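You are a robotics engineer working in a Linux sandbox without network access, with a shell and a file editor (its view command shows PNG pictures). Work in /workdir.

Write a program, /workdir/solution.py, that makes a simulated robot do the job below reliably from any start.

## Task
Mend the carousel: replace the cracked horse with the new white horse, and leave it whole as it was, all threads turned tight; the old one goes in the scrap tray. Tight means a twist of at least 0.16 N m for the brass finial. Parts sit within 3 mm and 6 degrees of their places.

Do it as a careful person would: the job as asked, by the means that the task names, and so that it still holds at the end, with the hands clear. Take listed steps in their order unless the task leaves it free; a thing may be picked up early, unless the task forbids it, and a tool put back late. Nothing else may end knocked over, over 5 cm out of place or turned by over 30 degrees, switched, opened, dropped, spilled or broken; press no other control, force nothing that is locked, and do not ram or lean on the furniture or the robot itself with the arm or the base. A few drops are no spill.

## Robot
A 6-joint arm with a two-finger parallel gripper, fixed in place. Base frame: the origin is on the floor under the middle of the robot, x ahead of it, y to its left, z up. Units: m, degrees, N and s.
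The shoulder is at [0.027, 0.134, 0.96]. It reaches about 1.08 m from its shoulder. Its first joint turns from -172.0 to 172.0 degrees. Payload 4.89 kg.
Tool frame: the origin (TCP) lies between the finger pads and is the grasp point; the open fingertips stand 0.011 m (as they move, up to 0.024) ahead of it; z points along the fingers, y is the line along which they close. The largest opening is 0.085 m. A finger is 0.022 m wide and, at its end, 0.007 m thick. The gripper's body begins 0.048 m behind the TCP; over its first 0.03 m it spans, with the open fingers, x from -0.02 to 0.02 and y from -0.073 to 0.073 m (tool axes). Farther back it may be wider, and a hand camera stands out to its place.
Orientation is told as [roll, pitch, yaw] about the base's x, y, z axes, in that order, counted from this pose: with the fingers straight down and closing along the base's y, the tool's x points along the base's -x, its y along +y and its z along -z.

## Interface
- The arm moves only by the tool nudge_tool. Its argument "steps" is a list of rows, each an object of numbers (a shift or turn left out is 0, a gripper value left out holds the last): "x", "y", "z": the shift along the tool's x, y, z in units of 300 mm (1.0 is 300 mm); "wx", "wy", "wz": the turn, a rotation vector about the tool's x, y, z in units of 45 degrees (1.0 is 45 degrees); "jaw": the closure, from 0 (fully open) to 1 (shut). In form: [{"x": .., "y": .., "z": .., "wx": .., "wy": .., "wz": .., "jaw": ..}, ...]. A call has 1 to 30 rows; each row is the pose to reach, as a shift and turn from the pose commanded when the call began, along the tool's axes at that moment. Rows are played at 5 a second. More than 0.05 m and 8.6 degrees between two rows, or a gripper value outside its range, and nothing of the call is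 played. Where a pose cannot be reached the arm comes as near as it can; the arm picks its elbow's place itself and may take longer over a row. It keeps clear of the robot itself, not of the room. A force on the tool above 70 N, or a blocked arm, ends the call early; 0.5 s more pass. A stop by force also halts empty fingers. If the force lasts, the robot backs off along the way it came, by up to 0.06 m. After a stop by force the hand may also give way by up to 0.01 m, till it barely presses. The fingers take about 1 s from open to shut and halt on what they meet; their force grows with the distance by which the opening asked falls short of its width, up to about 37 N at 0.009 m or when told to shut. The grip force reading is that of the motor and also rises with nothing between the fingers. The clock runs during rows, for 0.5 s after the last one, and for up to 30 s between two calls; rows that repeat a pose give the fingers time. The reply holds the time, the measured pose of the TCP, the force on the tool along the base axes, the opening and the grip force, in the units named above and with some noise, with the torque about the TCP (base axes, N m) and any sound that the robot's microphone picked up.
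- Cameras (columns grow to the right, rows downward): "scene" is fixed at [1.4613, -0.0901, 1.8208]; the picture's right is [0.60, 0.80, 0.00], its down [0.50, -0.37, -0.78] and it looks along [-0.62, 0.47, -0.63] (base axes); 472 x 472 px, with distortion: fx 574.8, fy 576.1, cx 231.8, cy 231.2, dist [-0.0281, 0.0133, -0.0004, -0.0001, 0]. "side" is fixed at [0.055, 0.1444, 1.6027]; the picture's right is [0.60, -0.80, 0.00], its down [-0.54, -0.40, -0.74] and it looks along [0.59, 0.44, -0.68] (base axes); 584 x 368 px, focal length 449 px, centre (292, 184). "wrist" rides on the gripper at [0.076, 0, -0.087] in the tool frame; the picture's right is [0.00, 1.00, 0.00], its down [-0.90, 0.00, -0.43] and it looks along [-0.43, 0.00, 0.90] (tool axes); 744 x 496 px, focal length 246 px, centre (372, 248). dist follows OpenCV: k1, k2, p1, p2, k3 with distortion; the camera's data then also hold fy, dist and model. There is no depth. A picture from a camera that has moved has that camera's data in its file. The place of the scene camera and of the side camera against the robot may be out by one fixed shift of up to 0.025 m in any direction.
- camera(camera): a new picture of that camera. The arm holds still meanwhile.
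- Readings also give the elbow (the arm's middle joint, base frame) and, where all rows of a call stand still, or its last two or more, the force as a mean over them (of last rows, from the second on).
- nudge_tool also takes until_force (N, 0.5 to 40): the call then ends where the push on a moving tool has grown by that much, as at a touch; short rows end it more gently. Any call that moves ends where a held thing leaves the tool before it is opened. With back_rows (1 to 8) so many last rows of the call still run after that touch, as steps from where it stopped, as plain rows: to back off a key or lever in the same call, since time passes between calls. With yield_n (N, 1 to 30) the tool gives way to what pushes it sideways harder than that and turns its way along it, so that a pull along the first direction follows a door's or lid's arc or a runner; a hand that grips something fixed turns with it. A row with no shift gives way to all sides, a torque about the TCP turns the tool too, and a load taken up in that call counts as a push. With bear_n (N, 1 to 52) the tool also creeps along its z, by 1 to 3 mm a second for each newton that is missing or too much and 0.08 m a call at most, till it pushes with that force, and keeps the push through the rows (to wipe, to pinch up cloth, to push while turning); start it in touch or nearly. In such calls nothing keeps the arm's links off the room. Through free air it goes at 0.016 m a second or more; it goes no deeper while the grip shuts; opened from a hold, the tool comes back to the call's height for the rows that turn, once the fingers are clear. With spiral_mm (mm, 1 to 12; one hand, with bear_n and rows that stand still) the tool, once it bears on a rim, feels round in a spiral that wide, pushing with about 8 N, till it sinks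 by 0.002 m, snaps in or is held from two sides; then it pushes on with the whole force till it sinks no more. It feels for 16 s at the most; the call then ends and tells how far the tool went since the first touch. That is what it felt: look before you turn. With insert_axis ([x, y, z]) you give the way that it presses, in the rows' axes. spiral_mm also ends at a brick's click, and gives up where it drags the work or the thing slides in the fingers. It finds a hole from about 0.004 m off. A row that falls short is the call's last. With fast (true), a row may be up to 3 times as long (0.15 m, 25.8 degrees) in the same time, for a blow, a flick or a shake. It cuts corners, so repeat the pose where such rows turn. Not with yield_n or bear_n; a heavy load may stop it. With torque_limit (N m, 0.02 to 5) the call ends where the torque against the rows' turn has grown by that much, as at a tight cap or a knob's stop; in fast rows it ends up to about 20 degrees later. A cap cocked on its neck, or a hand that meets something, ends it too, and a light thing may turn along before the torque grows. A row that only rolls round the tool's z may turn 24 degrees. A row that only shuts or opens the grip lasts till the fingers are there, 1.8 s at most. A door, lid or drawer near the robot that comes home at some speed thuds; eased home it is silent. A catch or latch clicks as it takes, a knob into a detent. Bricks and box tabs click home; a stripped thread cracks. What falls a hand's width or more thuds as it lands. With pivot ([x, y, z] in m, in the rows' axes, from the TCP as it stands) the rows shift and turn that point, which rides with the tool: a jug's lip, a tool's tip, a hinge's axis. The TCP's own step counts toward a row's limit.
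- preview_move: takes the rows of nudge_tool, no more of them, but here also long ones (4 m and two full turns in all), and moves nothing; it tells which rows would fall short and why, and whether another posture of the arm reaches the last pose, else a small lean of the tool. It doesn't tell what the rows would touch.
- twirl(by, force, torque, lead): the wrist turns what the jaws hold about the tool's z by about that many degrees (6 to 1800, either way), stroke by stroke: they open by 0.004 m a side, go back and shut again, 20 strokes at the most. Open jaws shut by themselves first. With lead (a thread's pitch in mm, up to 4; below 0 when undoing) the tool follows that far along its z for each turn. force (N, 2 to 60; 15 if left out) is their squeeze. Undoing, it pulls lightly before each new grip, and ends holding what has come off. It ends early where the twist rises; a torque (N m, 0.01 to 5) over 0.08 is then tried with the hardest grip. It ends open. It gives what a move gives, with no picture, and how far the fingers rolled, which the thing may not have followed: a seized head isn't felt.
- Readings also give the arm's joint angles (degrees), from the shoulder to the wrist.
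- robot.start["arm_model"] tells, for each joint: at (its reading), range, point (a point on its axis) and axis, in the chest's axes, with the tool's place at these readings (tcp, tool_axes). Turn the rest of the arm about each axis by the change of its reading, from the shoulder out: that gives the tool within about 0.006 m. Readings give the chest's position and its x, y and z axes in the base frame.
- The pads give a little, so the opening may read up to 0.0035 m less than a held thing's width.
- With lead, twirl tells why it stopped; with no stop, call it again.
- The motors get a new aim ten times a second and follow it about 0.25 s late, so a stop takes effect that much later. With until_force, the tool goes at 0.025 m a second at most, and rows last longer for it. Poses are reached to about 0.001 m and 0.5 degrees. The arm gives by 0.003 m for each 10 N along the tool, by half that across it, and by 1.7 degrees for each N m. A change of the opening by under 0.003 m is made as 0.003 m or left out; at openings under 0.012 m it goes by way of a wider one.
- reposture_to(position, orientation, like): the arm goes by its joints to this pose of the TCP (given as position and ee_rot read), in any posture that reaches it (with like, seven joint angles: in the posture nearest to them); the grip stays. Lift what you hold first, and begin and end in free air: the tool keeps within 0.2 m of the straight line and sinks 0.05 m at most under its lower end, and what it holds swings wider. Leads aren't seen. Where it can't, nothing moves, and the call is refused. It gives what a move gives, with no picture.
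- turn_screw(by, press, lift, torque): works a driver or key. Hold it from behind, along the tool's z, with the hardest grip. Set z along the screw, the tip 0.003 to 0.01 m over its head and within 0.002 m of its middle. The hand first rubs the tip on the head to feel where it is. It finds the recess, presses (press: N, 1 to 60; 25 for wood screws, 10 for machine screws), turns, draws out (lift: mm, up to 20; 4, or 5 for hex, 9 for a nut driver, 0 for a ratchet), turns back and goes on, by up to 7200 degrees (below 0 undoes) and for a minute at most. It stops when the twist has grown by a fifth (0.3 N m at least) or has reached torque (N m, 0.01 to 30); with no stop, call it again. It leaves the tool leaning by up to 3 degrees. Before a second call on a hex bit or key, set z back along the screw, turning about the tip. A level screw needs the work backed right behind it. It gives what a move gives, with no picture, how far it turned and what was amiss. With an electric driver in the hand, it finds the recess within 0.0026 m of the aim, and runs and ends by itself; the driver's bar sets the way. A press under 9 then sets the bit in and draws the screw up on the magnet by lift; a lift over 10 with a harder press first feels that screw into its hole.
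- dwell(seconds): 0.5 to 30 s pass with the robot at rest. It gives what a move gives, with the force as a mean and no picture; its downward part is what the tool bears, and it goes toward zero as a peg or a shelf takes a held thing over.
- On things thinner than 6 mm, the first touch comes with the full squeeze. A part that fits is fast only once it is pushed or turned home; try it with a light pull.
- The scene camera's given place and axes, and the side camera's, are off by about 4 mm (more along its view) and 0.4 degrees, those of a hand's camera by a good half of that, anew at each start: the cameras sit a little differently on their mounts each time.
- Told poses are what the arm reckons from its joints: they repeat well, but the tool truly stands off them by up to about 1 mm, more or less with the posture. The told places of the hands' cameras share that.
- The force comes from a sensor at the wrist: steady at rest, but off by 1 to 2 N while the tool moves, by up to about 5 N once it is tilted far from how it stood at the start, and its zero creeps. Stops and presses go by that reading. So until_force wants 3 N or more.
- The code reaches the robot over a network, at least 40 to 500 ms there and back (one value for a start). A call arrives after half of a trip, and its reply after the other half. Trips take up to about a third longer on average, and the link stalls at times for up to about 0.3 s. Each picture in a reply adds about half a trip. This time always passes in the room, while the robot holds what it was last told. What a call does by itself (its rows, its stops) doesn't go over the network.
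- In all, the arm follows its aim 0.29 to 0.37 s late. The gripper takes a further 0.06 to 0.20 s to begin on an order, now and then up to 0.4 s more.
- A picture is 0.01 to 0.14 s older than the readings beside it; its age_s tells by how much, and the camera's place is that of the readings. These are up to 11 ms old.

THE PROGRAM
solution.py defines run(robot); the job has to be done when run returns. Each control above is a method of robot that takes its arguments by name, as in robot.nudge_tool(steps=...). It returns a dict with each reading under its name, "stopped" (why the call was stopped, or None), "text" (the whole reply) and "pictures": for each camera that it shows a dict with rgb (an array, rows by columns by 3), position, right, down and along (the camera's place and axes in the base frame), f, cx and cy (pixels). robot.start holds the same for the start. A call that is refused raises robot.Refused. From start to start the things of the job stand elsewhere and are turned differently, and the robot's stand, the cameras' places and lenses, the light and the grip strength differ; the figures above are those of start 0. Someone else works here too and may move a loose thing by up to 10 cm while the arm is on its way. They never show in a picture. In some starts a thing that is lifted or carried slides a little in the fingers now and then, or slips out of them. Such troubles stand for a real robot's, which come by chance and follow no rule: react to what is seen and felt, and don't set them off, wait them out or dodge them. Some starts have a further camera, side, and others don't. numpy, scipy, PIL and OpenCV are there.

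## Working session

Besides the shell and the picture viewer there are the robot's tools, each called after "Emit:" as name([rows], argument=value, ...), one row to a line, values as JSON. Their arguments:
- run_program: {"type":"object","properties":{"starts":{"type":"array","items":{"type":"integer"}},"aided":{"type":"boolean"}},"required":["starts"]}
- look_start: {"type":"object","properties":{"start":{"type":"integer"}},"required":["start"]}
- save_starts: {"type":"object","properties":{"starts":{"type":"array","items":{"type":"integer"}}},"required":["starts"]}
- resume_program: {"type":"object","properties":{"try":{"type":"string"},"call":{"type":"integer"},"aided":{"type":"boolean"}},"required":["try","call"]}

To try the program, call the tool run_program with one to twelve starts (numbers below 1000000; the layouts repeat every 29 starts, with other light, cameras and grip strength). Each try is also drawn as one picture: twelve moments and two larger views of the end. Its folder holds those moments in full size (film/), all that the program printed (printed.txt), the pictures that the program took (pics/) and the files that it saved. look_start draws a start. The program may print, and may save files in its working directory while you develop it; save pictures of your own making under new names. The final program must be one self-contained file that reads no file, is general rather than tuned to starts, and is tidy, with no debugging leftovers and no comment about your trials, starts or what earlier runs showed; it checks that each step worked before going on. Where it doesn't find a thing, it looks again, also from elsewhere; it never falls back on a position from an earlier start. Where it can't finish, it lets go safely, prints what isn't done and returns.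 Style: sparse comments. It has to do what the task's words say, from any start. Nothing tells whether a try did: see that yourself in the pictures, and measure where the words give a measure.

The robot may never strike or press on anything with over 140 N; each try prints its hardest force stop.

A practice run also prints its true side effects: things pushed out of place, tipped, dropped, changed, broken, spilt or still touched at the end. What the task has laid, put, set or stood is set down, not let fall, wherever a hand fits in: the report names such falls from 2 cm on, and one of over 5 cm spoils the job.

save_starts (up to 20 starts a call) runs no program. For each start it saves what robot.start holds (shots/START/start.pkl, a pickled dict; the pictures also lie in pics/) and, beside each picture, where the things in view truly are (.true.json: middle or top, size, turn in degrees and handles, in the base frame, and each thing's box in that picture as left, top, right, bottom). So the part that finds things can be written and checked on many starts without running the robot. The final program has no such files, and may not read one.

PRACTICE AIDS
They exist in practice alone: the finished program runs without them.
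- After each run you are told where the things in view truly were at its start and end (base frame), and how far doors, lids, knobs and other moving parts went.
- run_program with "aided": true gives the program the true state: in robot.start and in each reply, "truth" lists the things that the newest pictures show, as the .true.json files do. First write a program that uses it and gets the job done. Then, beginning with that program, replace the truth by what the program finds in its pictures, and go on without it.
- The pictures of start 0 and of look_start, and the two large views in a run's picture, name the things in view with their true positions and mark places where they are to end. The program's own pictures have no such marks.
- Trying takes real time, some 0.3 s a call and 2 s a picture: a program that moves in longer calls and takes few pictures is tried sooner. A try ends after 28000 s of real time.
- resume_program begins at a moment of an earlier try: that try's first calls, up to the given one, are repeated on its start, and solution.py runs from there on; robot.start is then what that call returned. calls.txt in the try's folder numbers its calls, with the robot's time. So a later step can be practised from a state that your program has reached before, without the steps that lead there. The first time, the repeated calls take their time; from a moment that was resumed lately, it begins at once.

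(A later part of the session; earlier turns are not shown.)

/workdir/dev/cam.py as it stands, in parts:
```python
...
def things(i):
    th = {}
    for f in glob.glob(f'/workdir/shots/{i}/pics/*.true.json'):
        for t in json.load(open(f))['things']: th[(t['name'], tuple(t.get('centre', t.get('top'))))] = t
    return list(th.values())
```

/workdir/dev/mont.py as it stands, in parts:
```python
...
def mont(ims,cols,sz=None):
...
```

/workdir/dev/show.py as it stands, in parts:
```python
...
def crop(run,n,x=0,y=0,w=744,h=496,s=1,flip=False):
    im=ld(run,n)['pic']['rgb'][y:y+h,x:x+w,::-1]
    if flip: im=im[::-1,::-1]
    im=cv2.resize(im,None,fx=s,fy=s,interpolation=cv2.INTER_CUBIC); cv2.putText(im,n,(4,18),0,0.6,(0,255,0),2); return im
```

```bash
cd /workdir; cat src/p2_parts.py; cat dev/lib.py; cat dev/base.py
```

```text
# ---------------------------------------------------------------- the parts (own frames, z up)

TABLE = 0.800
CANOPY_SEAT, CANOPY_RADIUS, CANOPY_BORE, HUB_TOP, HUB_WIDTH = 0.134, 0.075, 0.010, 0.055, 0.0293
ROD_TOP, PITCH, THREAD, FINIAL_LEAD_IN = 0.198, 0.001, 0.0061, 0.0031
FINIAL_WIDTH, FINIAL_HEIGHT = 0.025, 0.030
RING, DECK, PEG, POLE_TOP, POLE_WIDTH = 0.050, 0.041, 0.011, 0.101, 0.004
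BLOCK_HALF, BLOCK_TOP, BLOCK_SEAT = 0.0374, 0.016, 0.005
TRAY_HALF, TRAY_TOP, TRAY_FLOOR = 0.085, 0.035, 0.004


def roof_height(radius):
    return np.interp(radius, MM * np.array([22, 30, 40, 55, 70]), MM * np.array([33.8, 28.6, 23.9, 18.0, 13.7]))


def canopy_model(eye):
    r = np.linspace(0.022, 0.068, 8)[:, None]
    z = roof_height(r)
    slope = np.gradient(z[:, 0], r[:, 0])[:, None]
    rows = [arc(0.0147, 0.0388, BLUE, half_round(eye, False, 12)),
            arc(0.0147, 0.0534, BLUE, half_round(eye, True, 12))]
    for k in range(12):
        out, cream = heading(30.0 * k), heading(30.0 * k + (90 if k % 2 else -90))
        rows.append(edges(r * out + z * EZ - 0.45 * MM * cream, out + slope * EZ, cream, RED))
        hem = 30.0 * k + np.array([6, 12, 18, 24])
        rows.append(arc(0.0727, 0.0128, (0, -0.3, 1), hem) if k % 2 else arc(0.0732, 0.0128, RED, hem))
    return np.vstack(rows)


def base_model(eye):
    rows = [arc(0.0753, 0.0389, PALE, np.arange(0, 360, 7.5)),
            arc(0.0188, 0.1442, BLUE, half_round(eye, True, 12, 90)),
            post(eye, (0, 0, 0), 0.0025, 0.146, 0.196, WARM, 8)]
    for foot in RING * heading(90.0 * np.arange(4)):
        rows.append(box(eye, foot, 0.0074, 0.0406, 0.0511, WARM, 4))
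        rows.append(post(eye, foot, 0.0016, 0.110, 0.140, WARM, 4))
    rows = np.vstack(rows)
    sight = rows[:, :2] - eye[:2]
    share = -(sight @ eye[:2]) / (sight ** 2).sum(1)
    nearest = eye + share[:, None] * (rows[:, :3] - eye)
    behind_column = (share < 0.98) & (np.hypot(*nearest[:, :2].T) < 0.013) & (nearest[:, 2] < 0.146)
    return rows[~behind_column]


def block_model(eye):
    return box(eye, np.zeros(3), BLOCK_HALF, 0.0, BLOCK_TOP, WARM, 12)


def tray_model(eye):
    return box(eye, np.zeros(3), TRAY_HALF, 0.004, TRAY_TOP, WARM, 12)


def outline(eye, limbs, channel):
    """The silhouette of tapered limbs, each given by two balls (x, y, z, radius)."""
    a, b = limbs[:, 0], limbs[:, 1]
    steps = np.linspace(0, 1, 9)[:, None, None]
    balls = (a + steps * (b - a)).reshape(-1, 4)
    middles = (a + steps[1::2] * (b - a)).reshape(-1, 4)
    flank = unit(np.cross(middles[:, :3] - eye, np.tile((b - a)[:, :3], (4, 1))))
    ends = np.unique(limbs.reshape(-1, 4), axis=0)
    u = unit(np.cross(ends[:, :3] - eye, EX + 0.01))
    v = unit(np.cross(ends[:, :3] - eye, u))
    out = np.vstack([flank, -flank] + [u * np.cos(t) + v * np.sin(t) for t in np.arange(8) * np.pi / 4])
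    centres = np.vstack([middles, middles] + [ends] * 8)
    points = centres[:, :3] + centres[:, 3:] * out
    rays, sight = unit(points - eye), balls[:, :3] - eye
    passes = np.sqrt(np.maximum((sight ** 2).sum(1) - (rays @ sight.T) ** 2, 0))
    outer = (passes > balls[:, 3] - 0.12 * MM).all(1)
    return edges(points[outer], np.cross(rays[outer], out[outer]), out[outer], channel)


def limbs_of(chains):
    return MM * np.array([pair for chain in chains for pair in zip(chain, chain[1:])])


HORSE_LIMBS = limbs_of([
    [(-13, 0, 50.9, 8.2), (0.1, 0, 50.5, 7.8), (11, 0, 51.6, 8.4)],
    [(13.5, 0, 54.8, 5.7), (19.4, 0, 67.9, 4.6)],
    [(20.3, 0, 69.9, 4.6), (28.8, 0, 63.2, 2.6)],
    [(-18.7, 0, 55, 2.2), (-26.1, 0, 52.2, 3), (-27.7, 0, 39.5, 1.3)],
    [(7.9, 0, 59.6, 2), (16.5, 0, 73, 2)],
] + [[(x, side * y, z, r) for x, y, z, r in chain] for side in (1, -1) for chain in (
    [(-14.3, 4.6, 45.8, 3.5), (-14.9, 4.5, 35.7, 2.4), (-20, 4.5, 29.9, 1.7)],
    [(12, 4.5, 46.7, 3.1), (24.3, 4.6, 43.3, 2.2), (22.8, 4.3, 35.1, 1.6)],
    [(18.3, 1.5, 73.3, 0.1), (18.5, 2.6, 77, 0.8)],
)])
HORSE_COAT = MM * np.array([(x, 0, z) for x, z in (
    (-17, 51), (-14, 53), (-14, 48), (-11, 51), (7, 49), (10, 50), (13, 49), (18, 63), (20, 67), (25, 66))])
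HORSE_SADDLE = MM * np.array([(-3, 0, 54), (-1, 0, 53), (-4, 0, 56)])
HORSE_TAIL = MM * np.array([(-24, 0, 53), (-26, 0, 50)])


def horse_model(eye):
    return np.vstack([outline(eye, HORSE_LIMBS, ANY),
                      post(eye, (0, 0, 0), 0.0016, 0.016, 0.034, WARM, 4),
                      post(eye, (0, 0, 0), 0.0016, 0.066, 0.100, WARM, 6),
                      arc(0.0062, 0.0121, WARM, half_round(eye, False, 10, 120))])


FINIAL_LIMBS = limbs_of([[(0, 0, 20, 5.5), (0, 0, 29.3, 0.7)]])


def finial_model(eye):
    radius, shoulder = FINIAL_WIDTH / 2, 0.013
    spike = outline(eye, FINIAL_LIMBS, WARM)
    sight = spike[:, :3] - eye
    behind = spike[:, :3] + sight * ((shoulder - spike[:, 2]) / sight[:, 2])[:, None]
    rim = arc(radius, shoulder, WARM, half_round(eye, True, 14))
    return np.vstack([arc(radius, 0.0, WARM, half_round(eye, False, 14)), rim,
                      post(eye, (0, 0, 0), radius, 0.0, shoulder, WARM, 3),
                      spike[np.hypot(*behind[:, :2].T) > radius]])


def socket_pose(base, index):
    """Where a horse stands when it is in that socket: it faces anticlockwise."""
    return base @ upright(RING * heading(90.0 * index) + DECK * EZ, 90.0 * index + 90)


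# ---------------------------------------------------------------- rough search on level maps

def contrast(rgb, a, b):
    return (rgb[..., a] - rgb[..., b]) / (rgb[..., a] + rgb[..., b] + 12)


def ramp(value, low, high):
    return np.clip((value - low) / (high - low), 0, 1)


class Chart:
    """A square patch of the room, seen from above."""

    def __init__(self, centre, span, cell):
        self.cell = cell
        steps = np.arange(-span, span + cell / 2, cell)
        self.xy = np.stack(np.meshgrid(centre[0] + steps, centre[1] + steps), -1)

    def look(self, view, z):
        points = np.dstack([self.xy, np.full(self.xy.shape[:2], z)])
        rgb, seen = view.colours(points)
        return rgb, seen & ((points - view.eye) @ view.axes[2] > 0.02)

    def distance(self, point):
        return np.linalg.norm(self.xy - np.asarray(point)[:2], axis=-1)

    def offsets(self, radius):
        n = int(radius / self.cell) + 1
        return np.meshgrid(*[np.arange(-n, n + 1) * self.cell] * 2)

    def mean(self, values, kernel):
        kernel = np.asarray(kernel, np.float32)
        return cv2.filter2D(values.astype(np.float32), -1, kernel / np.abs(kernel).sum(),
                            borderType=cv2.BORDER_CONSTANT)

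    def peaks(self, score, apart, least, count=3):
        score, found = score.copy(), []
        while len(found) < count and score.max() > least:
            found.append(np.unravel_index(np.argmax(score), score.shape))
            score[self.distance(self.xy[found[-1]]) < apart] = -np.inf
        return found


def stripe_map(chart, view, z):
    """Response to a six-fold red and cream roof; its phase gives the roof's turn."""
    dx, dy = chart.offsets(0.07)
    wave = np.exp(6j * np.arctan2(dy, dx))
    total = 0
    for radius in (0.032, 0.047, 0.062):
        rgb, seen = chart.look(view, z + roof_height(radius))
        red = ramp(contrast(rgb, 0, 1), 0.12, 0.36) * seen
        ring = np.abs(np.hypot(dx, dy) - radius) < 0.007
        total = total + chart.mean(red, ring * wave.real) + 1j * chart.mean(red, ring * wave.imag)
    return total / 3


def table_tint(rgb, seen):
    """How blue the sideboard is in this light."""
    blue = contrast(rgb, 2, 0)[seen]
    return float(np.median(blue[blue > 0.12])) if (blue > 0.12).sum() > 50 else 0.3


def bare_table(rgb, tint):
    return ramp(contrast(rgb, 2, 0), 0.35 * tint, 0.65 * tint)


def square_guesses(chart, view, z, half, stuff, tint):
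    """Poses on the table of squares made of that stuff, with bare table round them."""
    rgb, seen = chart.look(view, z)
    inside, around = stuff(rgb) * seen, np.where(seen, bare_table(rgb, tint), 0.4)
    dx, dy = chart.offsets(1.5 * half + 0.025)
    yaws, scores = np.arange(-45, 45, 7.5), []
    for c, s, _ in heading(yaws):
        size = np.maximum(abs(c * dx + s * dy), abs(c * dy - s * dx))
        scores.append(chart.mean(inside, size < half) *
                      (0.25 + 0.75 * chart.mean(around, (size > half) & (size < half + 0.02))))
    scores = np.array(scores)
    return [upright(at_height(chart.xy[cell], TABLE), yaws[scores[:, cell[0], cell[1]].argmax()])
            for cell in chart.peaks(scores.max(0), half, 0.2)]


def wood(rgb):
    return ramp(contrast(rgb, 0, 2), 0.12, 0.22) * ramp(contrast(rgb, 0, 1), 0.34, 0.28)


def brass(rgb):
    return ramp(contrast(rgb, 1, 2), 0.12, 0.3)


def grey(rgb):
    tone = contrast(rgb, 2, 0)
    return ramp(tone, 0.17, 0.1) * ramp(tone, -0.25, -0.17) * ramp(rgb[..., 1], 135, 105)


def horse_likeness(view, pose):
    """How well coat, saddle and tail show where a horse in that pose would have them."""
    coat, saddle, tail = (view.colours(pose(p))[0] for p in (HORSE_COAT, HORSE_SADDLE, HORSE_TAIL))
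    pale = ramp(np.abs(contrast(coat, 0, 2)), 0.36, 0.26) * ramp(coat[..., 1], 60, 100)
    return pale.mean(-1) * (1 + ramp(contrast(saddle, 0, 1), 0.1, 0.3).mean(-1)
                            + ramp(contrast(tail, 0, 2), 0.15, 0.35).mean(-1)) / 3
import pickle, glob, json, sys, os
_src = ''.join(open(f).read() for f in sorted(glob.glob('/workdir/src/p*.py')))
exec(compile(_src, 'solution', 'exec'))
from dev.mont import mont
def ld(run, n): return pickle.load(open(f'/workdir/runs/{run}/{n}.pkl', 'rb'))
def view(run, n, mount=None):
    d = ld(run, n); v = View(d['pic'], d['width'], mount); v.raw = d['pic']['rgb']; v.name = n; v.d = d; return v
def draw(v, model, pose, s=3, size=None, reach=2, flip=True):
    rows = model(pose.inv()(v.eye)); P, tgt, nrm, ok, vis = find_edges(v, rows, pose, reach)
    uv = v.project(P); miss = np.abs(((tgt - uv) * nrm).sum(1))
    c = (uv.min(0) + uv.max(0)) / 2; h = size / 2 if size else (uv.max(0) - uv.min(0)).max() / 2 + 10
    if not size: s = 240 / h
    M = np.array([[s, 0, -(c[0] - h) * s], [0, s, -(c[1] - h) * s]])
    im = cv2.warpAffine(np.ascontiguousarray(v.raw[..., ::-1]), M, (int(2 * h * s),) * 2, flags=cv2.INTER_CUBIC)
    for p, o, m, vi in zip(uv, ok, miss, vis):
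        q = M @ np.r_[p, 1]; cv2.circle(im, (int(q[0] * 8), int(q[1] * 8)), 12, (0, 255, 0) if o and m < 0.9 else (0, 0, 255) if vi else (255, 255, 0), -1, cv2.LINE_AA, 3)
    if flip: im = np.ascontiguousarray(im[::-1, ::-1])
    cv2.putText(im, v.name, (4, 18), 0, 0.6, (0, 255, 255), 2); return im
def ps(p): return '%s yaw %.2f lean %.2f sup %.2f' % (np.round(p.p * 1000, 2), p.yaw, p.lean, getattr(p, 'support', -1))
import numpy as np, pickle, cv2
from scipy.spatial.transform import Rotation as Rot
R0 = np.diag([-1.0, 1.0, -1.0])
CAM_P = np.array([0.076, 0, -0.087])
def rz(a):
    return Rot.from_euler('z', a, degrees=True).as_matrix()
def down(yaw, tilt=0.0):
    return rz(yaw) @ Rot.from_euler('y', tilt, degrees=True).as_matrix() @ R0
class Arm:
    def __init__(s, robot):
        s.r = robot; s.take(robot.start); s.n = 0
    def take(s, rep):
        s.rep = rep
        s.p = np.array(rep['position'], float)
        s.R = Rot.from_euler('xyz', rep['ee_rot'], degrees=True).as_matrix() @ R0
        return rep
    def show(s, tag=''):
        r = s.rep
        print(tag, 't', r['time'], r['position'], r['ee_rot'], 'F', r['force'], 'T', r['torque'], 'w', r['width'], r['grasp_force'], r['stopped'], list(r.get('pictures') or []))
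    def move(s, p=None, R=None, jaw=None, step=0.04, turn=8.0, hold=2, **kw):
        while True:
            pp = s.p if p is None else np.array(p, float)
            RR = s.R if R is None else R
            d = s.R.T @ (pp - s.p)
            w = Rot.from_matrix(s.R.T @ RR).as_rotvec(degrees=True)
            n = max(1, int(np.ceil(max(np.linalg.norm(d) / step, np.linalg.norm(w) / turn))))
            m = min(n, 30 - hold)
            rows = []
            for k in list(range(1, m + 1)) + [m] * hold:
                row = dict(zip(('x', 'y', 'z', 'wx', 'wy', 'wz'), map(float, np.r_[d / 0.3, w / 45] * k / n)))
                if jaw is not None: row['jaw'] = jaw
                rows.append(row)
            rep = s.take(s.r.nudge_tool(steps=rows, **kw))
            if m == n or rep['stopped']: return rep
    def grip(s, jaw, n=3):
        return s.take(s.r.nudge_tool(steps=[{'jaw': jaw}] * n))
    def pic(s, name=None, cam='wrist'):
        rep = s.r.camera(camera=cam)
        p = rep['pictures'][cam]
        if name: pickle.dump(dict(pic=p, truth=rep.get('truth'), p=s.p, R=s.R, width=s.rep['width']), open(name + '.pkl', 'wb'))
        return p
def truth(robot_rep, name):
    return [t for t in robot_rep['truth'] if t['name'] == name]
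def look_pose(target, dist, yaw, tilt):
    R = down(yaw, tilt)
    along = R @ np.array([-0.4305, 0, 0.9026])
    return np.array(target) - dist * along - R @ CAM_P, R
def tr(a, names=None, cam='scene'):
    rep = a.r.camera(camera=cam)
    for t in rep['truth']:
        if names is None or any(n in t['name'] for n in names): print('   ', t['name'], t.get('centre'), t.get('yaw'), t.get('tilt'), t.get('foot_top_z'))
def roll(a, deg, dz=0.0, jaw=None, step=24.0, hold=1, **kw):
    n = int(np.ceil(abs(deg) / step))
    rows = [{'wz': deg * k / n / 45, 'z': dz * k / n / 0.3} for k in list(range(1, n + 1)) + [n] * hold]
    return a.take(a.r.nudge_tool(steps=rows, **kw))
def jw(w): return float(np.clip(1 - w / 0.085, 0, 1))
```

```bash
cd /workdir; cat dev/e5.py; echo ------; cat dev/e6.py; echo -----; cat dev/cam.py dev/show.py dev/mont.py; cat dev/t4.py; python3 -c "
import pickle
s=pickle.load(open('shots/0/start.pkl','rb'))
print({k:v for k,v in s.items() if k!='pictures'})
"; cat shots/0/pics/*scene.true.json | head -c 3000
```

```text
def short(a, tag):
    r = a.rep; print(tag, r['position'], r['ee_rot'], r.get('mean force', r['force']), r['torque'][2], (r['stopped'] or '')[:60])
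def run(robot):
    a = Arm(robot)
    c = np.array([0.5732, 0.6854])
    h = c + 0.05 * np.array([np.sin(np.radians(-23)), -np.cos(np.radians(-23))])
    off = np.array([0.719, 0.5046]) - np.array([0.722, 0.5095])
    def pose(dx, dy, z, dyaw=0):
        o = rz(9 + dyaw)[:2, :2] @ off + rz(-23)[:2, :2] @ [dx, dy]
        return [*(h + o), z], down(67 + dyaw, -20)
    a.move(a.p + [0, 0, 0.04]); a.move(*pose(0, -0.05, 0.985)); a.move(*pose(0, 0, 0.965), hold=4)
    for dx, dy, dw in [(0, 0, 0), (.001, 0, 0), (-.001, 0, 0), (.002, 0, 0), (-.002, 0, 0), (0, .002, 0), (0, -.002, 0), (0, 0, 6), (0, 0, -10), (0, 0, 0)]:
        a.move(*pose(dx, dy, 0.962, dw), step=0.01, hold=3); short(a, 'at')
        if (dx, dy, dw) == (0, 0, 0): a.pic('i0')
        a.move(*pose(dx, dy, 0.943, dw), step=0.002, until_force=3); short(a, f'in {dx} {dy} {dw}')
        z = a.p[2]
        a.move(a.p * [1, 1, 0] + [0, 0, 0.962], step=0.005, hold=1)
    a.move(*pose(0, 0, 0.943), step=0.002, until_force=3); a.pic('i1')
    a.grip(jw(0.02), 1); a.move(a.p + [0, 0, 0.04]); tr(a, ['white']); a.pic('i2')
    k = np.array([0.3603, 0.7495])
    a.move([0.45, 0.65, 1.04], down(70), jaw=jw(0.045)); a.move([*k, 0.92], hold=3); a.move([*k, 0.8668], down(70), step=0.02, hold=4); a.grip(1, 1)
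    a.move([*k, 1.0]); a.move([0.4, 0.68, 1.08], down(53)); a.move([*c, 1.072], down(53, -5), hold=4); short(a, 'over'); a.pic('k0')
    a.move([*c, 1.052], down(53), step=0.004, hold=4, until_force=3); short(a, 'over'); a.pic('k1')
    for dx, dy in [(0, 0), (.001, 0), (-.001, 0), (.002, 0), (-.002, 0), (0, -.003), (0, 0)]:
        a.move([*(c + [dx, dy]), 1.052], down(53), step=0.01, hold=3); short(a, 'at')
        a.move([*(c + [dx, dy]), 1.03], down(53), step=0.003, until_force=3); short(a, f'in {dx} {dy}')
        if (dx, dy) != (0, 0): a.move(a.p * [1, 1, 0] + [0, 0, 1.052], step=0.005, hold=1)
    for dw in (30, 12, 0):
        a.move([*c, 1.012], down(53 + dw), step=0.005, hold=3)
        a.move([*c, 0.996], down(53 + dw), step=0.002, until_force=3); short(a, f'seat {dw}')
        if dw: a.move([*c, 1.012], step=0.005, hold=1)
    a.grip(jw(0.045), 1); a.move([*c, 1.04]); tr(a, ['canopy', 'horse'])
    f = np.array([0.5497, 0.5])
    a.move([*f, 1.04], down(60)); a.move([*f, 0.86], hold=3); a.move([*f, 0.8258], down(60), step=0.02, hold=4); a.grip(1, 1)
    a.move([*f, 1.04]); roll(a, -120); short(a, 'r'); print(a.rep['joint angles']); y = a.rep['ee_rot'][2]
    a.move([*c, 1.03], down(y), hold=4)
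    for dx, dy in [(0, 0), (.001, 0), (-.001, 0), (.002, 0), (-.002, 0), (0, -.003), (0, 0)]:
        a.move([*(c + [dx, dy]), 1.028], down(y), step=0.01, hold=3); short(a, 'at')
        a.move([*(c + [dx, dy]), 1.012], down(y), step=0.002, until_force=3); short(a, f'in {dx} {dy}')
        if (dx, dy) != (0, 0): a.move(a.p * [1, 1, 0] + [0, 0, 1.028], step=0.005, hold=1)
    tr(a, ['finial'])
------
def short(a, tag):
    r = a.rep; print(tag, r['position'], r['ee_rot'][2], r.get('mean force', r['force']), r['torque'][2], r['width'], r['grasp_force'], (r['stopped'] or '')[:60], [l for l in r['text'].split('\n') if 'sound' in l or 'hear' in l])
def run(robot):
    a = Arm(robot)
    c = np.array([0.573, 0.6852])
    roll(a, -20)
    for k in range(6):
        if k: a.grip(jw(0.0215), 1); short(a, 'grip')
        roll(a, 320, 0.0009, torque_limit=0.1, hold=3); short(a, 'rolled')
        if k == 0:
            a.take(robot.nudge_tool(steps=[{'z': -0.0035 / 0.3}] * 4)); short(a, 'pull')
            a.take(robot.nudge_tool(steps=[{'z': 0.0025 / 0.3}] * 2)); short(a, 'back')
        a.grip(jw(0.034), 1); roll(a, -320)
    tr(a, ['finial', 'base'])
    a.grip(1, 1)
    for k in range(3):
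        roll(a, 150, 0.0004, step=5.2, torque_limit=0.06); short(a, 'slow')
        if a.rep['stopped']: break
    tr(a, ['finial', 'base'])
    for k in range(22):
        a.take(robot.nudge_tool(steps=[{'wz': 3 / 45}] * 3)); short(a, 'step')
        if k % 7 == 6: tr(a, ['finial', 'base'])
    print(a.rep['text'])
-----
import numpy as np, cv2, pickle, json, glob
def proj(c, P):
    d = np.asarray(P, float) - np.asarray(c['position'])
    z = d @ np.asarray(c['along']); x = d @ np.asarray(c['right']) / z; y = d @ np.asarray(c['down']) / z
    if c.get('dist') is not None:
        k1, k2, p1, p2, k3 = c['dist']; r = x*x + y*y; g = 1 + r*(k1 + r*(k2 + r*k3))
        x, y = x*g + 2*p1*x*y + p2*(r + 2*x*x), y*g + p1*(r + 2*y*y) + 2*p2*x*y
    return np.stack([c['cx'] + c['f']*x, c['cy'] + c.get('fy', c['f'])*y], -1)
def topdown(c, z, x0, x1, y0, y1, res):
    X, Y = np.meshgrid(np.arange(x0, x1, res), np.arange(y1, y0, -res))
    uv = proj(c, np.stack([X, Y, np.full_like(X, z)], -1)).astype(np.float32)
    return cv2.remap(c['rgb'], uv[..., 0], uv[..., 1], cv2.INTER_LINEAR)
def things(i):
    th = {}
    for f in glob.glob(f'/workdir/shots/{i}/pics/*.true.json'):
        for t in json.load(open(f))['things']: th[(t['name'], tuple(t.get('centre', t.get('top'))))] = t
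    return list(th.values())
import sys;sys.path.insert(0,'/workdir/dev')
from mont import *
import pickle
def ld(run,n): return pickle.load(open(f'/workdir/runs/{run}/{n}.pkl','rb'))
def crop(run,n,x=0,y=0,w=744,h=496,s=1,flip=False):
    im=ld(run,n)['pic']['rgb'][y:y+h,x:x+w,::-1]
    if flip: im=im[::-1,::-1]
    im=cv2.resize(im,None,fx=s,fy=s,interpolation=cv2.INTER_CUBIC); cv2.putText(im,n,(4,18),0,0.6,(0,255,0),2); return im
import cv2,numpy as np,sys
def mont(ims,cols,sz=None):
    if sz is None: sz=(max(i.shape[1] for i in ims),max(i.shape[0] for i in ims))
    rows=(len(ims)+cols-1)//cols
    o=np.zeros((rows*sz[1],cols*sz[0],3),np.uint8)
    for k,i in enumerate(ims):
        s=min(sz[0]/i.shape[1],sz[1]/i.shape[0])
        j=cv2.resize(i,(int(i.shape[1]*s),int(i.shape[0]*s)),interpolation=cv2.INTER_AREA if s<1 else cv2.INTER_CUBIC) if s!=1 else i
        o[k//cols*sz[1]:k//cols*sz[1]+j.shape[0],k%cols*sz[0]:k%cols*sz[0]+j.shape[1]]=j
    return o
from dev.lib import *
from dev.cam import things
import time
for i in range(29):
    s=pickle.load(open(f'shots/{i}/start.pkl','rb')); t=time.time()
    c=[x for x in things(i) if x['name']=='carousel base'][0]['centre']
    ch=Chart((0,0),1.0,0.006); out=[]
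    for use in (('scene','wrist','side'),('scene','wrist')):
        maps=[np.abs(stripe_map(ch,View(s['pictures'][k]),TABLE+CANOPY_SEAT)).astype(np.float32) for k in use]
        tot=sum(cv2.dilate(m,np.ones((9,9)))+0.3*m for m in maps)
        pk=ch.peaks(tot,0.1,0.05)
        out.append([(round(gap(ch.xy[p],c)*1000),round(float(tot[p]),2)) for p in pk[:2]])
    print(i,out,[round(float(m[ch.distance(c)<0.04].max()),2) for m in maps],round(time.time()-t,1))
{'stopped': None, 'text': 'time: 0.0\nposition: [0.4167, 0.2269, 1.2577]\nee_rot: [0.0, -0.2, 0.0]\nforce: [0.0, 0.0, 0.0]\ntorque: [0.0, 0.0, 0.0]\nwidth: 0.0852\ngrasp_force: 0.0\njoint angles: [14.0, -9.8, 0.0, 81.9, 72.2, 90.0, 13.9]\nelbow: [-0.0119, -0.011, 1.3791]\nchest position: [-0.0001, -0.0002, 0.9601]\nchest axes: [[1.0, -0.0002, 0.0], [0.0002, 1.0, 0.0], [0.0, 0.0, 1.0]]', 'time': 0.0, 'position': [0.4167, 0.2269, 1.2577], 'ee_rot': [0.0, -0.2, 0.0], 'force': [0.0, 0.0, 0.0], 'torque': [0.0, 0.0, 0.0], 'width': 0.0852, 'grasp_force': 0.0, 'joint angles': [14.0, -9.8, 0.0, 81.9, 72.2, 90.0, 13.9], 'elbow': [-0.0119, -0.011, 1.3791], 'chest position': [-0.0001, -0.0002, 0.9601], 'chest axes': [[1.0, -0.0002, 0.0], [0.0002, 1.0, 0.0], [0.0, 0.0, 1.0]], 'arm_model': {'at': [13.97, -9.85, 0.0, 81.9, 72.21, 90.01, 13.93], 'range': [[-170.0, 170.0], [-95.0, 112.0], [0.0, 0.0], [2.0, 164.0], [-66.0, 273.0], [-170.0, 170.0], [-175.0, 175.0]], 'point': [[0.06, 0.0, 0.0], [0.0267, 0.1339, 0.0], [0.0267, 0.1339, 0.0], [-0.0122, -0.0108, 0.4187], [0.3497, 0.0793, 0.5395], [0.319, 0.2025, 0.5395], [0.4163, 0.2267, 0.4398]], 'axis': [[0.0, 0.0, 1.0], [-0.2415, 0.9704, 0.0], [0.0, 0.0, 0.0], [-0.2415, 0.9704, 0.0], [0.2415, -0.9704, 0.0], [-0.9704, -0.2415, -0.0027], [0.0026, 0.0005, -1.0]], 'slides': [False, False, False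, False, False, False, False], 'tcp': [0.4167, 0.2268, 0.2977], 'tool_axes': [[-1.0, -0.0007, -0.0026], [-0.0007, 1.0, 0.0005], [0.0026, 0.0005, -1.0]]}}
{"time_s": 0.0, "things": [{"name": "carousel base", "centre": [0.573, 0.685, 0.899], "size": [0.15, 0.15, 0.198], "yaw": -23.0, "tilt": 0, "foot_top_z": [0.8, 0.998], "box": [237, 221, 293, 264]}, {"name": "white horse", "centre": [0.722, 0.509, 0.855], "size": [0.06, 0.015, 0.101], "yaw": -32.0, "tilt": 0, "foot_top_z": [0.805, 0.906], "box": [243, 274, 252, 304]}, {"name": "white horse", "centre": [0.619, 0.666, 0.891], "size": [0.06, 0.015, 0.101], "yaw": 67.0, "tilt": 0, "foot_top_z": [0.841, 0.942], "box": [260, 222, 284, 244]}, {"name": "white horse", "centre": [0.592, 0.731, 0.891], "size": [0.06, 0.015, 0.101], "yaw": 157.0, "tilt": 0, "foot_top_z": [0.841, 0.942], "box": [281, 219, 289, 230]}, {"name": "white horse", "centre": [0.526, 0.704, 0.891], "size": [0.06, 0.015, 0.101], "yaw": -113.0, "tilt": 0, "foot_top_z": [0.841, 0.942]}, {"name": "striped canopy", "centre": [0.573, 0.685, 0.961], "size": [0.149, 0.149, 0.055], "yaw": -23.0, "tilt": 0, "foot_top_z": [0.934, 0.989], "box": [238, 185, 296, 224]}, {"name": "brass finial", "centre": [0.573, 0.685, 1.004], "size": [0.025, 0.025, 0.03], "yaw": -23.0, "tilt": 0, "foot_top_z": [0.989, 1.019], "box": [262, 178, 273, 192]}, {"name": "cracked horse", "centre": [0.554, 0.639, 0.891], "size": [0.06, 0.015, 0.101], "yaw": -23.0, "tilt": 0, "foot_top_z": [0.841, 0.942], "box": [243, 217, 252, 235]}, {"name": "scrap tray", "top": [0.355, 0.565, 0.804], "size": [0.164, 0.164], "yaw": 0.0}]}
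```

View /workdir/start0/pics/000_side.png

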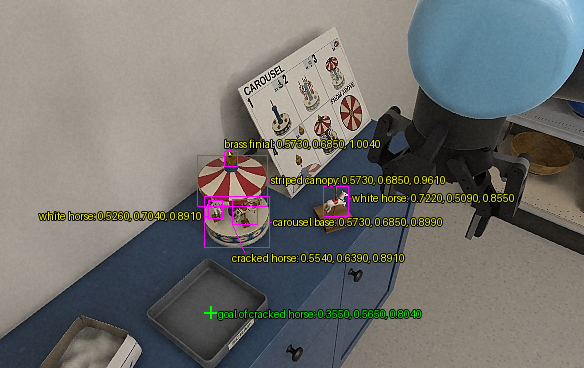

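View /workdir/start0/pics/000_scene.png

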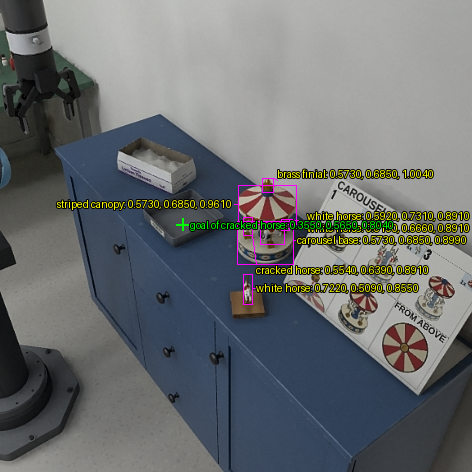

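```bash
cd /workdir; cat > dev/t5.py <<'E'
from dev.lib import *
from dev.cam import things
for i in range(29):
    th=things(i); s=pickle.load(open(f'shots/{i}/start.pkl','rb'))
    g=lambda n:[x for x in th if x['name']==n]
    c=g('carousel base')[0]; t=g('scrap tray')[0]
    nh=[x for x in g('white horse') if x['centre'][2]<0.87][0]
    ck=g('cracked horse')
    print(i,'car',c['centre'][:2],c['yaw'],'tray',t['top'][:2],t['yaw'],'new',nh['centre'][:2],nh['yaw'],'crk',ck[0]['yaw'] if ck else None,'r %.2f %.2f'%(gap(c['centre'],(0.06,0)),gap(nh['centre'],(0.06,0))),'start',s['position'],s['ee_rot'],list(s['pictures']), sorted(set(x['name'] for x in th)-{'carousel base','white horse','striped canopy','brass finial','cracked horse','scrap tray'}))
E
python3 -m dev.t5; ls runs/00*/ | head -120
```

```text
0 car [0.573, 0.685] -23.0 tray [0.355, 0.565] 0.0 new [0.722, 0.509] -32.0 crk -23.0 r 0.86 0.84 start [0.4167, 0.2269, 1.2577] [0.0, -0.2, 0.0] ['scene', 'wrist', 'side'] []
1 car [0.474, 0.638] 10.0 tray [0.255, 0.565] 0.0 new [0.664, 0.503] 13.0 crk 10.0 r 0.76 0.79 start [0.3753, 0.263, 1.1841] [0.0, 0.0, 0.0] ['scene', 'wrist', 'side'] []
2 car [0.567, 0.539] 7.0 tray [0.355, 0.515] 0.0 new [0.73, 0.474] 33.0 crk 7.0 r 0.74 0.82 start [0.1212, 0.4585, 1.2251] [0.0, 0.0, 0.0] ['scene', 'wrist', 'side'] ['tissue box']
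3 car [0.535, 0.653] -1.0 tray [0.305, 0.665] 0.0 new [0.747, 0.613] -30.0 crk -1.0 r 0.81 0.92 start [0.3867, 0.3942, 1.2126] [0.0, 0.0, 0.0] ['scene', 'wrist', 'side'] []
4 car [0.56, 0.641] -15.0 tray [0.355, 0.615] 0.0 new [0.738, 0.576] -24.0 crk -15.0 r 0.81 0.89 start [0.3188, 0.2211, 1.2577] [0.0, 0.1, 0.0] ['scene', 'wrist', 'side'] []
5 car [0.47, 0.58] 9.0 tray [0.255, 0.565] 0.0 new [0.62, 0.542] -11.0 crk 9.0 r 0.71 0.78 start [0.2336, 0.4129, 1.2451] [-0.1, 0.1, 0.0] ['scene', 'wrist', 'side'] []
6 car [0.56, 0.669] 21.0 tray [0.355, 0.565] 0.0 new [0.628, 0.486] 3.0 crk 21.0 r 0.84 0.75 start [0.467, 0.0824, 1.2582] [0.0, 0.0, -0.1] ['scene', 'wrist', 'side'] []
7 car [0.59, 0.6] 8.0 tray [0.355, 0.615] 0.0 new [0.781, 0.551] -25.0 crk 8.0 r 0.80 0.91 start [0.4289, 0.2027, 1.2589] [0.0, -0.1, -0.1] ['scene', 'wrist', 'side'] []
8 car [0.514, 0.636] -19.0 tray [0.305, 0.515] 0.0 new [0.69, 0.474] -3.0 crk -19.0 r 0.78 0.79 start [0.1069, 0.5046, 1.1683] [0.1, 0.0, -0.1] ['scene', 'wrist', 'side'] ['tissue box']
9 car [0.522, 0.709] 23.0 tray [0.305, 0.715] 0.0 new [0.74, 0.655] -22.0 crk 23.0 r 0.85 0.94 start [0.4341, 0.0965, 1.2317] [0.0, 0.0, -0.2] ['scene', 'wrist', 'side'] []
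10 car [0.475, 0.674] 20.0 tray [0.255, 0.665] 0.0 new [0.649, 0.604] -34.0 crk 20.0 r 0.79 0.84 start [0.2676, 0.3658, 1.1944] [0.0, 0.0, 0.0] ['scene', 'wrist', 'side'] []
11 car [0.477, 0.629] -10.0 tray [0.255, 0.615] 0.0 new [0.655, 0.584] -24.0 crk -10.0 r 0.75 0.83 start [0.2192, 0.3966, 1.1796] [0.1, -0.1, 0.0] ['scene', 'wrist', 'side'] []
12 car [0.475, 0.643] 13.0 tray [0.255, 0.565] 0.0 new [0.677, 0.521] 18.0 crk 13.0 r 0.77 0.81 start [0.3178, 0.4164, 1.1986] [0.0, 0.0, 0.0] ['scene', 'wrist', 'side'] []
13 car [0.448, 0.727] -7.0 tray [0.255, 0.565] 0.0 new [0.651, 0.511] -18.0 crk -7.0 r 0.82 0.78 start [0.4428, 0.1714, 1.2656] [-0.1, 0.0, -0.1] ['scene', 'wrist', 'side'] []
14 car [0.517, 0.594] 4.0 tray [0.305, 0.615] 0.0 new [0.749, 0.622] -5.0 crk 4.0 r 0.75 0.93 start [0.4233, 0.2129, 1.2531] [0.0, 0.0, 0.0] ['scene', 'wrist', 'side'] []
15 car [0.424, 0.555] 14.0 tray [0.205, 0.565] 0.0 new [0.591, 0.492] 2.0 crk 14.0 r 0.66 0.72 start [0.2485, 0.4033, 1.2417] [0.0, 0.0, 0.1] ['scene', 'wrist', 'side'] []
16 car [0.617, 0.605] 4.0 tray [0.405, 0.615] 0.0 new [0.813, 0.544] -10.0 crk 4.0 r 0.82 0.93 start [0.5313, 0.0117, 1.1677] [0.0, 0.0, 0.0] ['scene', 'wrist', 'side'] []
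17 car [0.462, 0.596] -19.0 tray [0.255, 0.615] 0.0 new [0.704, 0.581] -3.0 crk -19.0 r 0.72 0.87 start [0.252, 0.3995, 1.1922] [0.1, -0.1, 0.0] ['scene', 'wrist', 'side'] []
18 car [0.458, 0.594] 5.0 tray [0.255, 0.565] 0.0 new [0.645, 0.502] -30.0 crk 5.0 r 0.72 0.77 start [0.2052, 0.4276, 1.2487] [0.0, 0.0, 0.0] ['scene', 'wrist', 'side'] []
19 car [0.622, 0.593] -30.0 tray [0.405, 0.515] 0.0 new [0.858, 0.477] -5.0 crk -30.0 r 0.82 0.93 start [0.2615, 0.3958, 1.2026] [0.0, 0.0, 0.0] ['scene', 'wrist', 'side'] ['tissue box']
20 car [0.395, 0.759] 7.0 tray [0.205, 0.665] 0.0 new [0.612, 0.623] 0.0 crk 7.0 r 0.83 0.83 start [0.0935, 0.4651, 1.2369] [-0.1, 0.0, 0.0] ['scene', 'wrist', 'side'] []
21 car [0.514, 0.625] 42.0 tray [0.305, 0.565] 0.0 new [0.742, 0.531] -29.0 crk 42.0 r 0.77 0.86 start [0.2472, 0.3854, 1.2608] [0.0, 0.0, 0.0] ['scene', 'wrist', 'side'] []
22 car [0.614, 0.634] -37.0 tray [0.405, 0.565] 0.0 new [0.81, 0.533] 18.0 crk -37.0 r 0.84 0.92 start [0.2789, 0.4864, 1.1662] [0.0, 0.0, 0.0] ['scene', 'wrist', 'side'] ['tissue box']
23 car [0.561, 0.657] -5.0 tray [0.355, 0.565] 0.0 new [0.697, 0.507] -10.0 crk -5.0 r 0.83 0.81 start [0.3417, 0.3284, 1.2647] [-0.1, 0.1, 0.0] ['scene', 'wrist', 'side'] []
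24 car [0.6, 0.625] 6.0 tray [0.405, 0.615] 0.0 new [0.797, 0.559] 28.0 crk 6.0 r 0.83 0.93 start [0.3157, 0.3536, 1.2207] [0.0, 0.1, 0.0] ['scene', 'wrist', 'side'] []
25 car [0.516, 0.598] 42.0 tray [0.305, 0.565] 0.0 new [0.703, 0.551] -8.0 crk 42.0 r 0.75 0.85 start [0.1803, 0.4397, 1.2496] [0.1, -0.1, 0.1] ['scene', 'wrist', 'side'] []
26 car [0.468, 0.673] 0.0 tray [0.255, 0.665] 0.0 new [0.68, 0.614] 14.0 crk 0.0 r 0.79 0.87 start [0.5412, 0.1263, 1.197] [0.0, 0.0, 0.0] ['scene', 'wrist', 'side'] []
27 car [0.464, 0.634] 19.0 tray [0.255, 0.615] 0.0 new [0.651, 0.534] -2.0 crk 19.0 r 0.75 0.80 start [0.2345, 0.4119, 1.2269] [0.0, 0.0, 0.0] ['scene', 'wrist', 'side'] []
28 car [0.538, 0.506] 2.0 tray [0.355, 0.515] 0.0 new [0.712, 0.447] 19.0 crk 2.0 r 0.70 0.79 start [0.3353, 0.1953, 1.2308] [0.1, 0.0, 0.0] ['scene', 'wrist', 'side'] []
runs/003_start0/:
a0.pkl
a1.pkl
a2.pkl
a3.pkl
a4.pkl
a5.pkl
calls.txt
film
film.png
pics
printed.txt
solution.py

runs/004_start0/:
a0.pkl
a1.pkl
calls.txt
film
film.png
pics
printed.txt
solution.py

runs/005_start0/:
a1.pkl
calls.txt
film
film.png
pics
printed.txt
solution.py

runs/006_start0/:
b0.pkl
b1.pkl
b2.pkl
c0.pkl
c1.pkl
c2.pkl
c3.pkl
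c4.pkl
c5.pkl
c6.pkl
calls.txt
f0.pkl
f1.pkl
f2.pkl
film
film.png
pics
printed.txt
solution.py

runs/007_start0/:
calls.txt
film
film.png
h0.pkl
h1.pkl
h2.pkl
h3.pkl
h4.pkl
h5.pkl
n0.pkl
n1.pkl
n2.pkl
n3.pkl
n4.pkl
n5.pkl
pics
printed.txt
s0.pkl
s1.pkl
s2.pkl
solution.py
t0.pkl
t1.pkl
t2.pkl

runs/008_start0/:
calls.txt
film
film.png
i0.pkl
i1.pkl
i2.pkl
k0.pkl
k1.pkl
pics
printed.txt
solution.py

runs/009_start0/:
calls.txt
film
film.png
pics
printed.txt
solution.py
```

```bash
cd /workdir; python3 - <<'E'
import sys; sys.path.insert(0,'dev')
from show import *
ims=[crop(r,n,flip=True) for r,n in [('003_start0','a0'),('003_start0','a2'),('006_start0','f0'),('006_start0','c0'),('007_start0','n0'),('007_start0','t0')]]
cv2.imwrite('dev/m1.png',mont(ims,2))
ims=[crop(r,n,flip=True) for r,n in [('007_start0','h0'),('007_start0','h3'),('007_start0','n4'),('007_start0','s1'),('008_start0','i0'),('008_start0','k0')]]
cv2.imwrite('dev/m2.png',mont(ims,2))
E
tail -40 runs/009_start0/printed.txt | cut -c1-220; tail -5 runs/009_start0/calls.txt | cut -c1-200
```

```text
step [0.5739, 0.6842, 1.018] -131.4 [-2.2, 1.8, -0.1] 0.02 0.0252 36.2  []
step [0.5746, 0.6836, 1.0183] -131.5 [-2.7, 2.2, 0.0] 0.01 0.0252 37.3  []
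step [0.5749, 0.6831, 1.0186] -131.5 [-3.1, 2.5, 0.0] 0.0 0.0252 37.3  []
step [0.5757, 0.6827, 1.0188] -131.8 [-3.9, 3.5, 1.8] -0.01 0.0252 36.6  []
step [0.5761, 0.6822, 1.0189] -131.7 [-4.0, 3.4, 1.5] 0.0 0.0252 36.6  []
step [0.5773, 0.6811, 1.0194] -132.1 [-4.1, 3.3, 1.6] 0.0 0.0252 37.1  []
    carousel base [0.576, 0.684, 0.901] -24.0 1 [0.799, 1.002]
    brass finial [0.578, 0.682, 1.006] -18.0 1 [0.99, 1.021]
step [0.5777, 0.6799, 1.0198] -132.0 [-3.8, 3.9, 3.1] 0.0 0.0252 36.7  []
step [0.5787, 0.6793, 1.0203] -132.4 [-4.3, 3.2, 3.2] 0.04 0.0252 36.9  []
step [0.5793, 0.6781, 1.0205] -132.4 [-3.9, 4.9, 2.1] 0.04 0.0252 36.6  []
step [0.5807, 0.6775, 1.0209] -132.3 [-5.0, 3.8, 4.7] 0.03 0.0252 36.6  []
step [0.5809, 0.677, 1.021] -132.7 [-4.8, 4.6, 5.0] 0.03 0.0252 36.7  []
step [0.5816, 0.676, 1.0212] -132.7 [-4.6, 4.2, 4.5] -0.02 0.0252 36.9  []
step [0.5827, 0.6749, 1.0216] -133.0 [-4.8, 3.8, 6.2] 0.03 0.0252 36.4  []
    carousel base [0.579, 0.681, 0.903] -24.0 3 [0.798, 1.008]
    brass finial [0.583, 0.676, 1.008] -19.0 3 [0.992, 1.024]
step [0.5831, 0.6744, 1.0217] -132.9 [-5.4, 3.8, 6.0] 0.0 0.0252 36.9  []
step [0.5837, 0.6739, 1.0219] -133.3 [-4.9, 4.4, 6.1] 0.04 0.0252 37.1  []
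step [0.5848, 0.6729, 1.0223] -133.2 [-5.1, 4.3, 6.0] 0.03 0.0252 36.8  []
step [0.5851, 0.672, 1.0225] -133.4 [-4.3, 3.5, 6.6] 0.03 0.0252 37.1  []
step [0.5857, 0.6711, 1.0226] -133.5 [-5.4, 3.5, 7.8] 0.02 0.0252 37.2  []
step [0.5866, 0.6703, 1.0229] -133.6 [-5.6, 4.2, 7.9] 0.03 0.0252 37.2  []
step [0.5871, 0.6695, 1.0231] -133.9 [-4.9, 4.7, 7.3] 0.0 0.0252 36.5  []
    carousel base [0.581, 0.677, 0.905] -23.0 5 [0.797, 1.012]
    brass finial [0.587, 0.67, 1.01] -20.0 5 [0.993, 1.026]
step [0.5885, 0.6683, 1.0235] -133.8 [-5.3, 4.7, 7.9] 0.03 0.0252 36.8  []
time: 537.8
position: [0.5885, 0.6683, 1.0235]
ee_rot: [-4.6, 0.1, -133.8]
force: [-5.3, 4.7, 7.9]
torque: [0.39, 0.37, 0.03]
width: 0.0252
grasp_force: 36.8
joint angles: [41.3, 56.5, 0.0, 23.2, 79.3, 85.4, 175.0]
elbow: [0.322, 0.2392, 1.195]
out of reach, approached as far as the arm can: row 1 (row 1: joint 6 at its end (1 is at the shoulder); short by 0.001 m and 3.0 degrees)
joints allow a turn about the tool's z of: [0.0, -350.0]
chest position: [-0.0004, -0.0002, 0.9601]
chest axes: [[1.0, 0.0, 0.0003], [0.0, 1.0, 0.0], [-0.0003, 0.0, 1.0]]
348 535.1 s nudge_tool
349 536.0 s nudge_tool
350 536.9 s nudge_tool
351 536.9 s camera
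352 537.8 s nudge_tool
```

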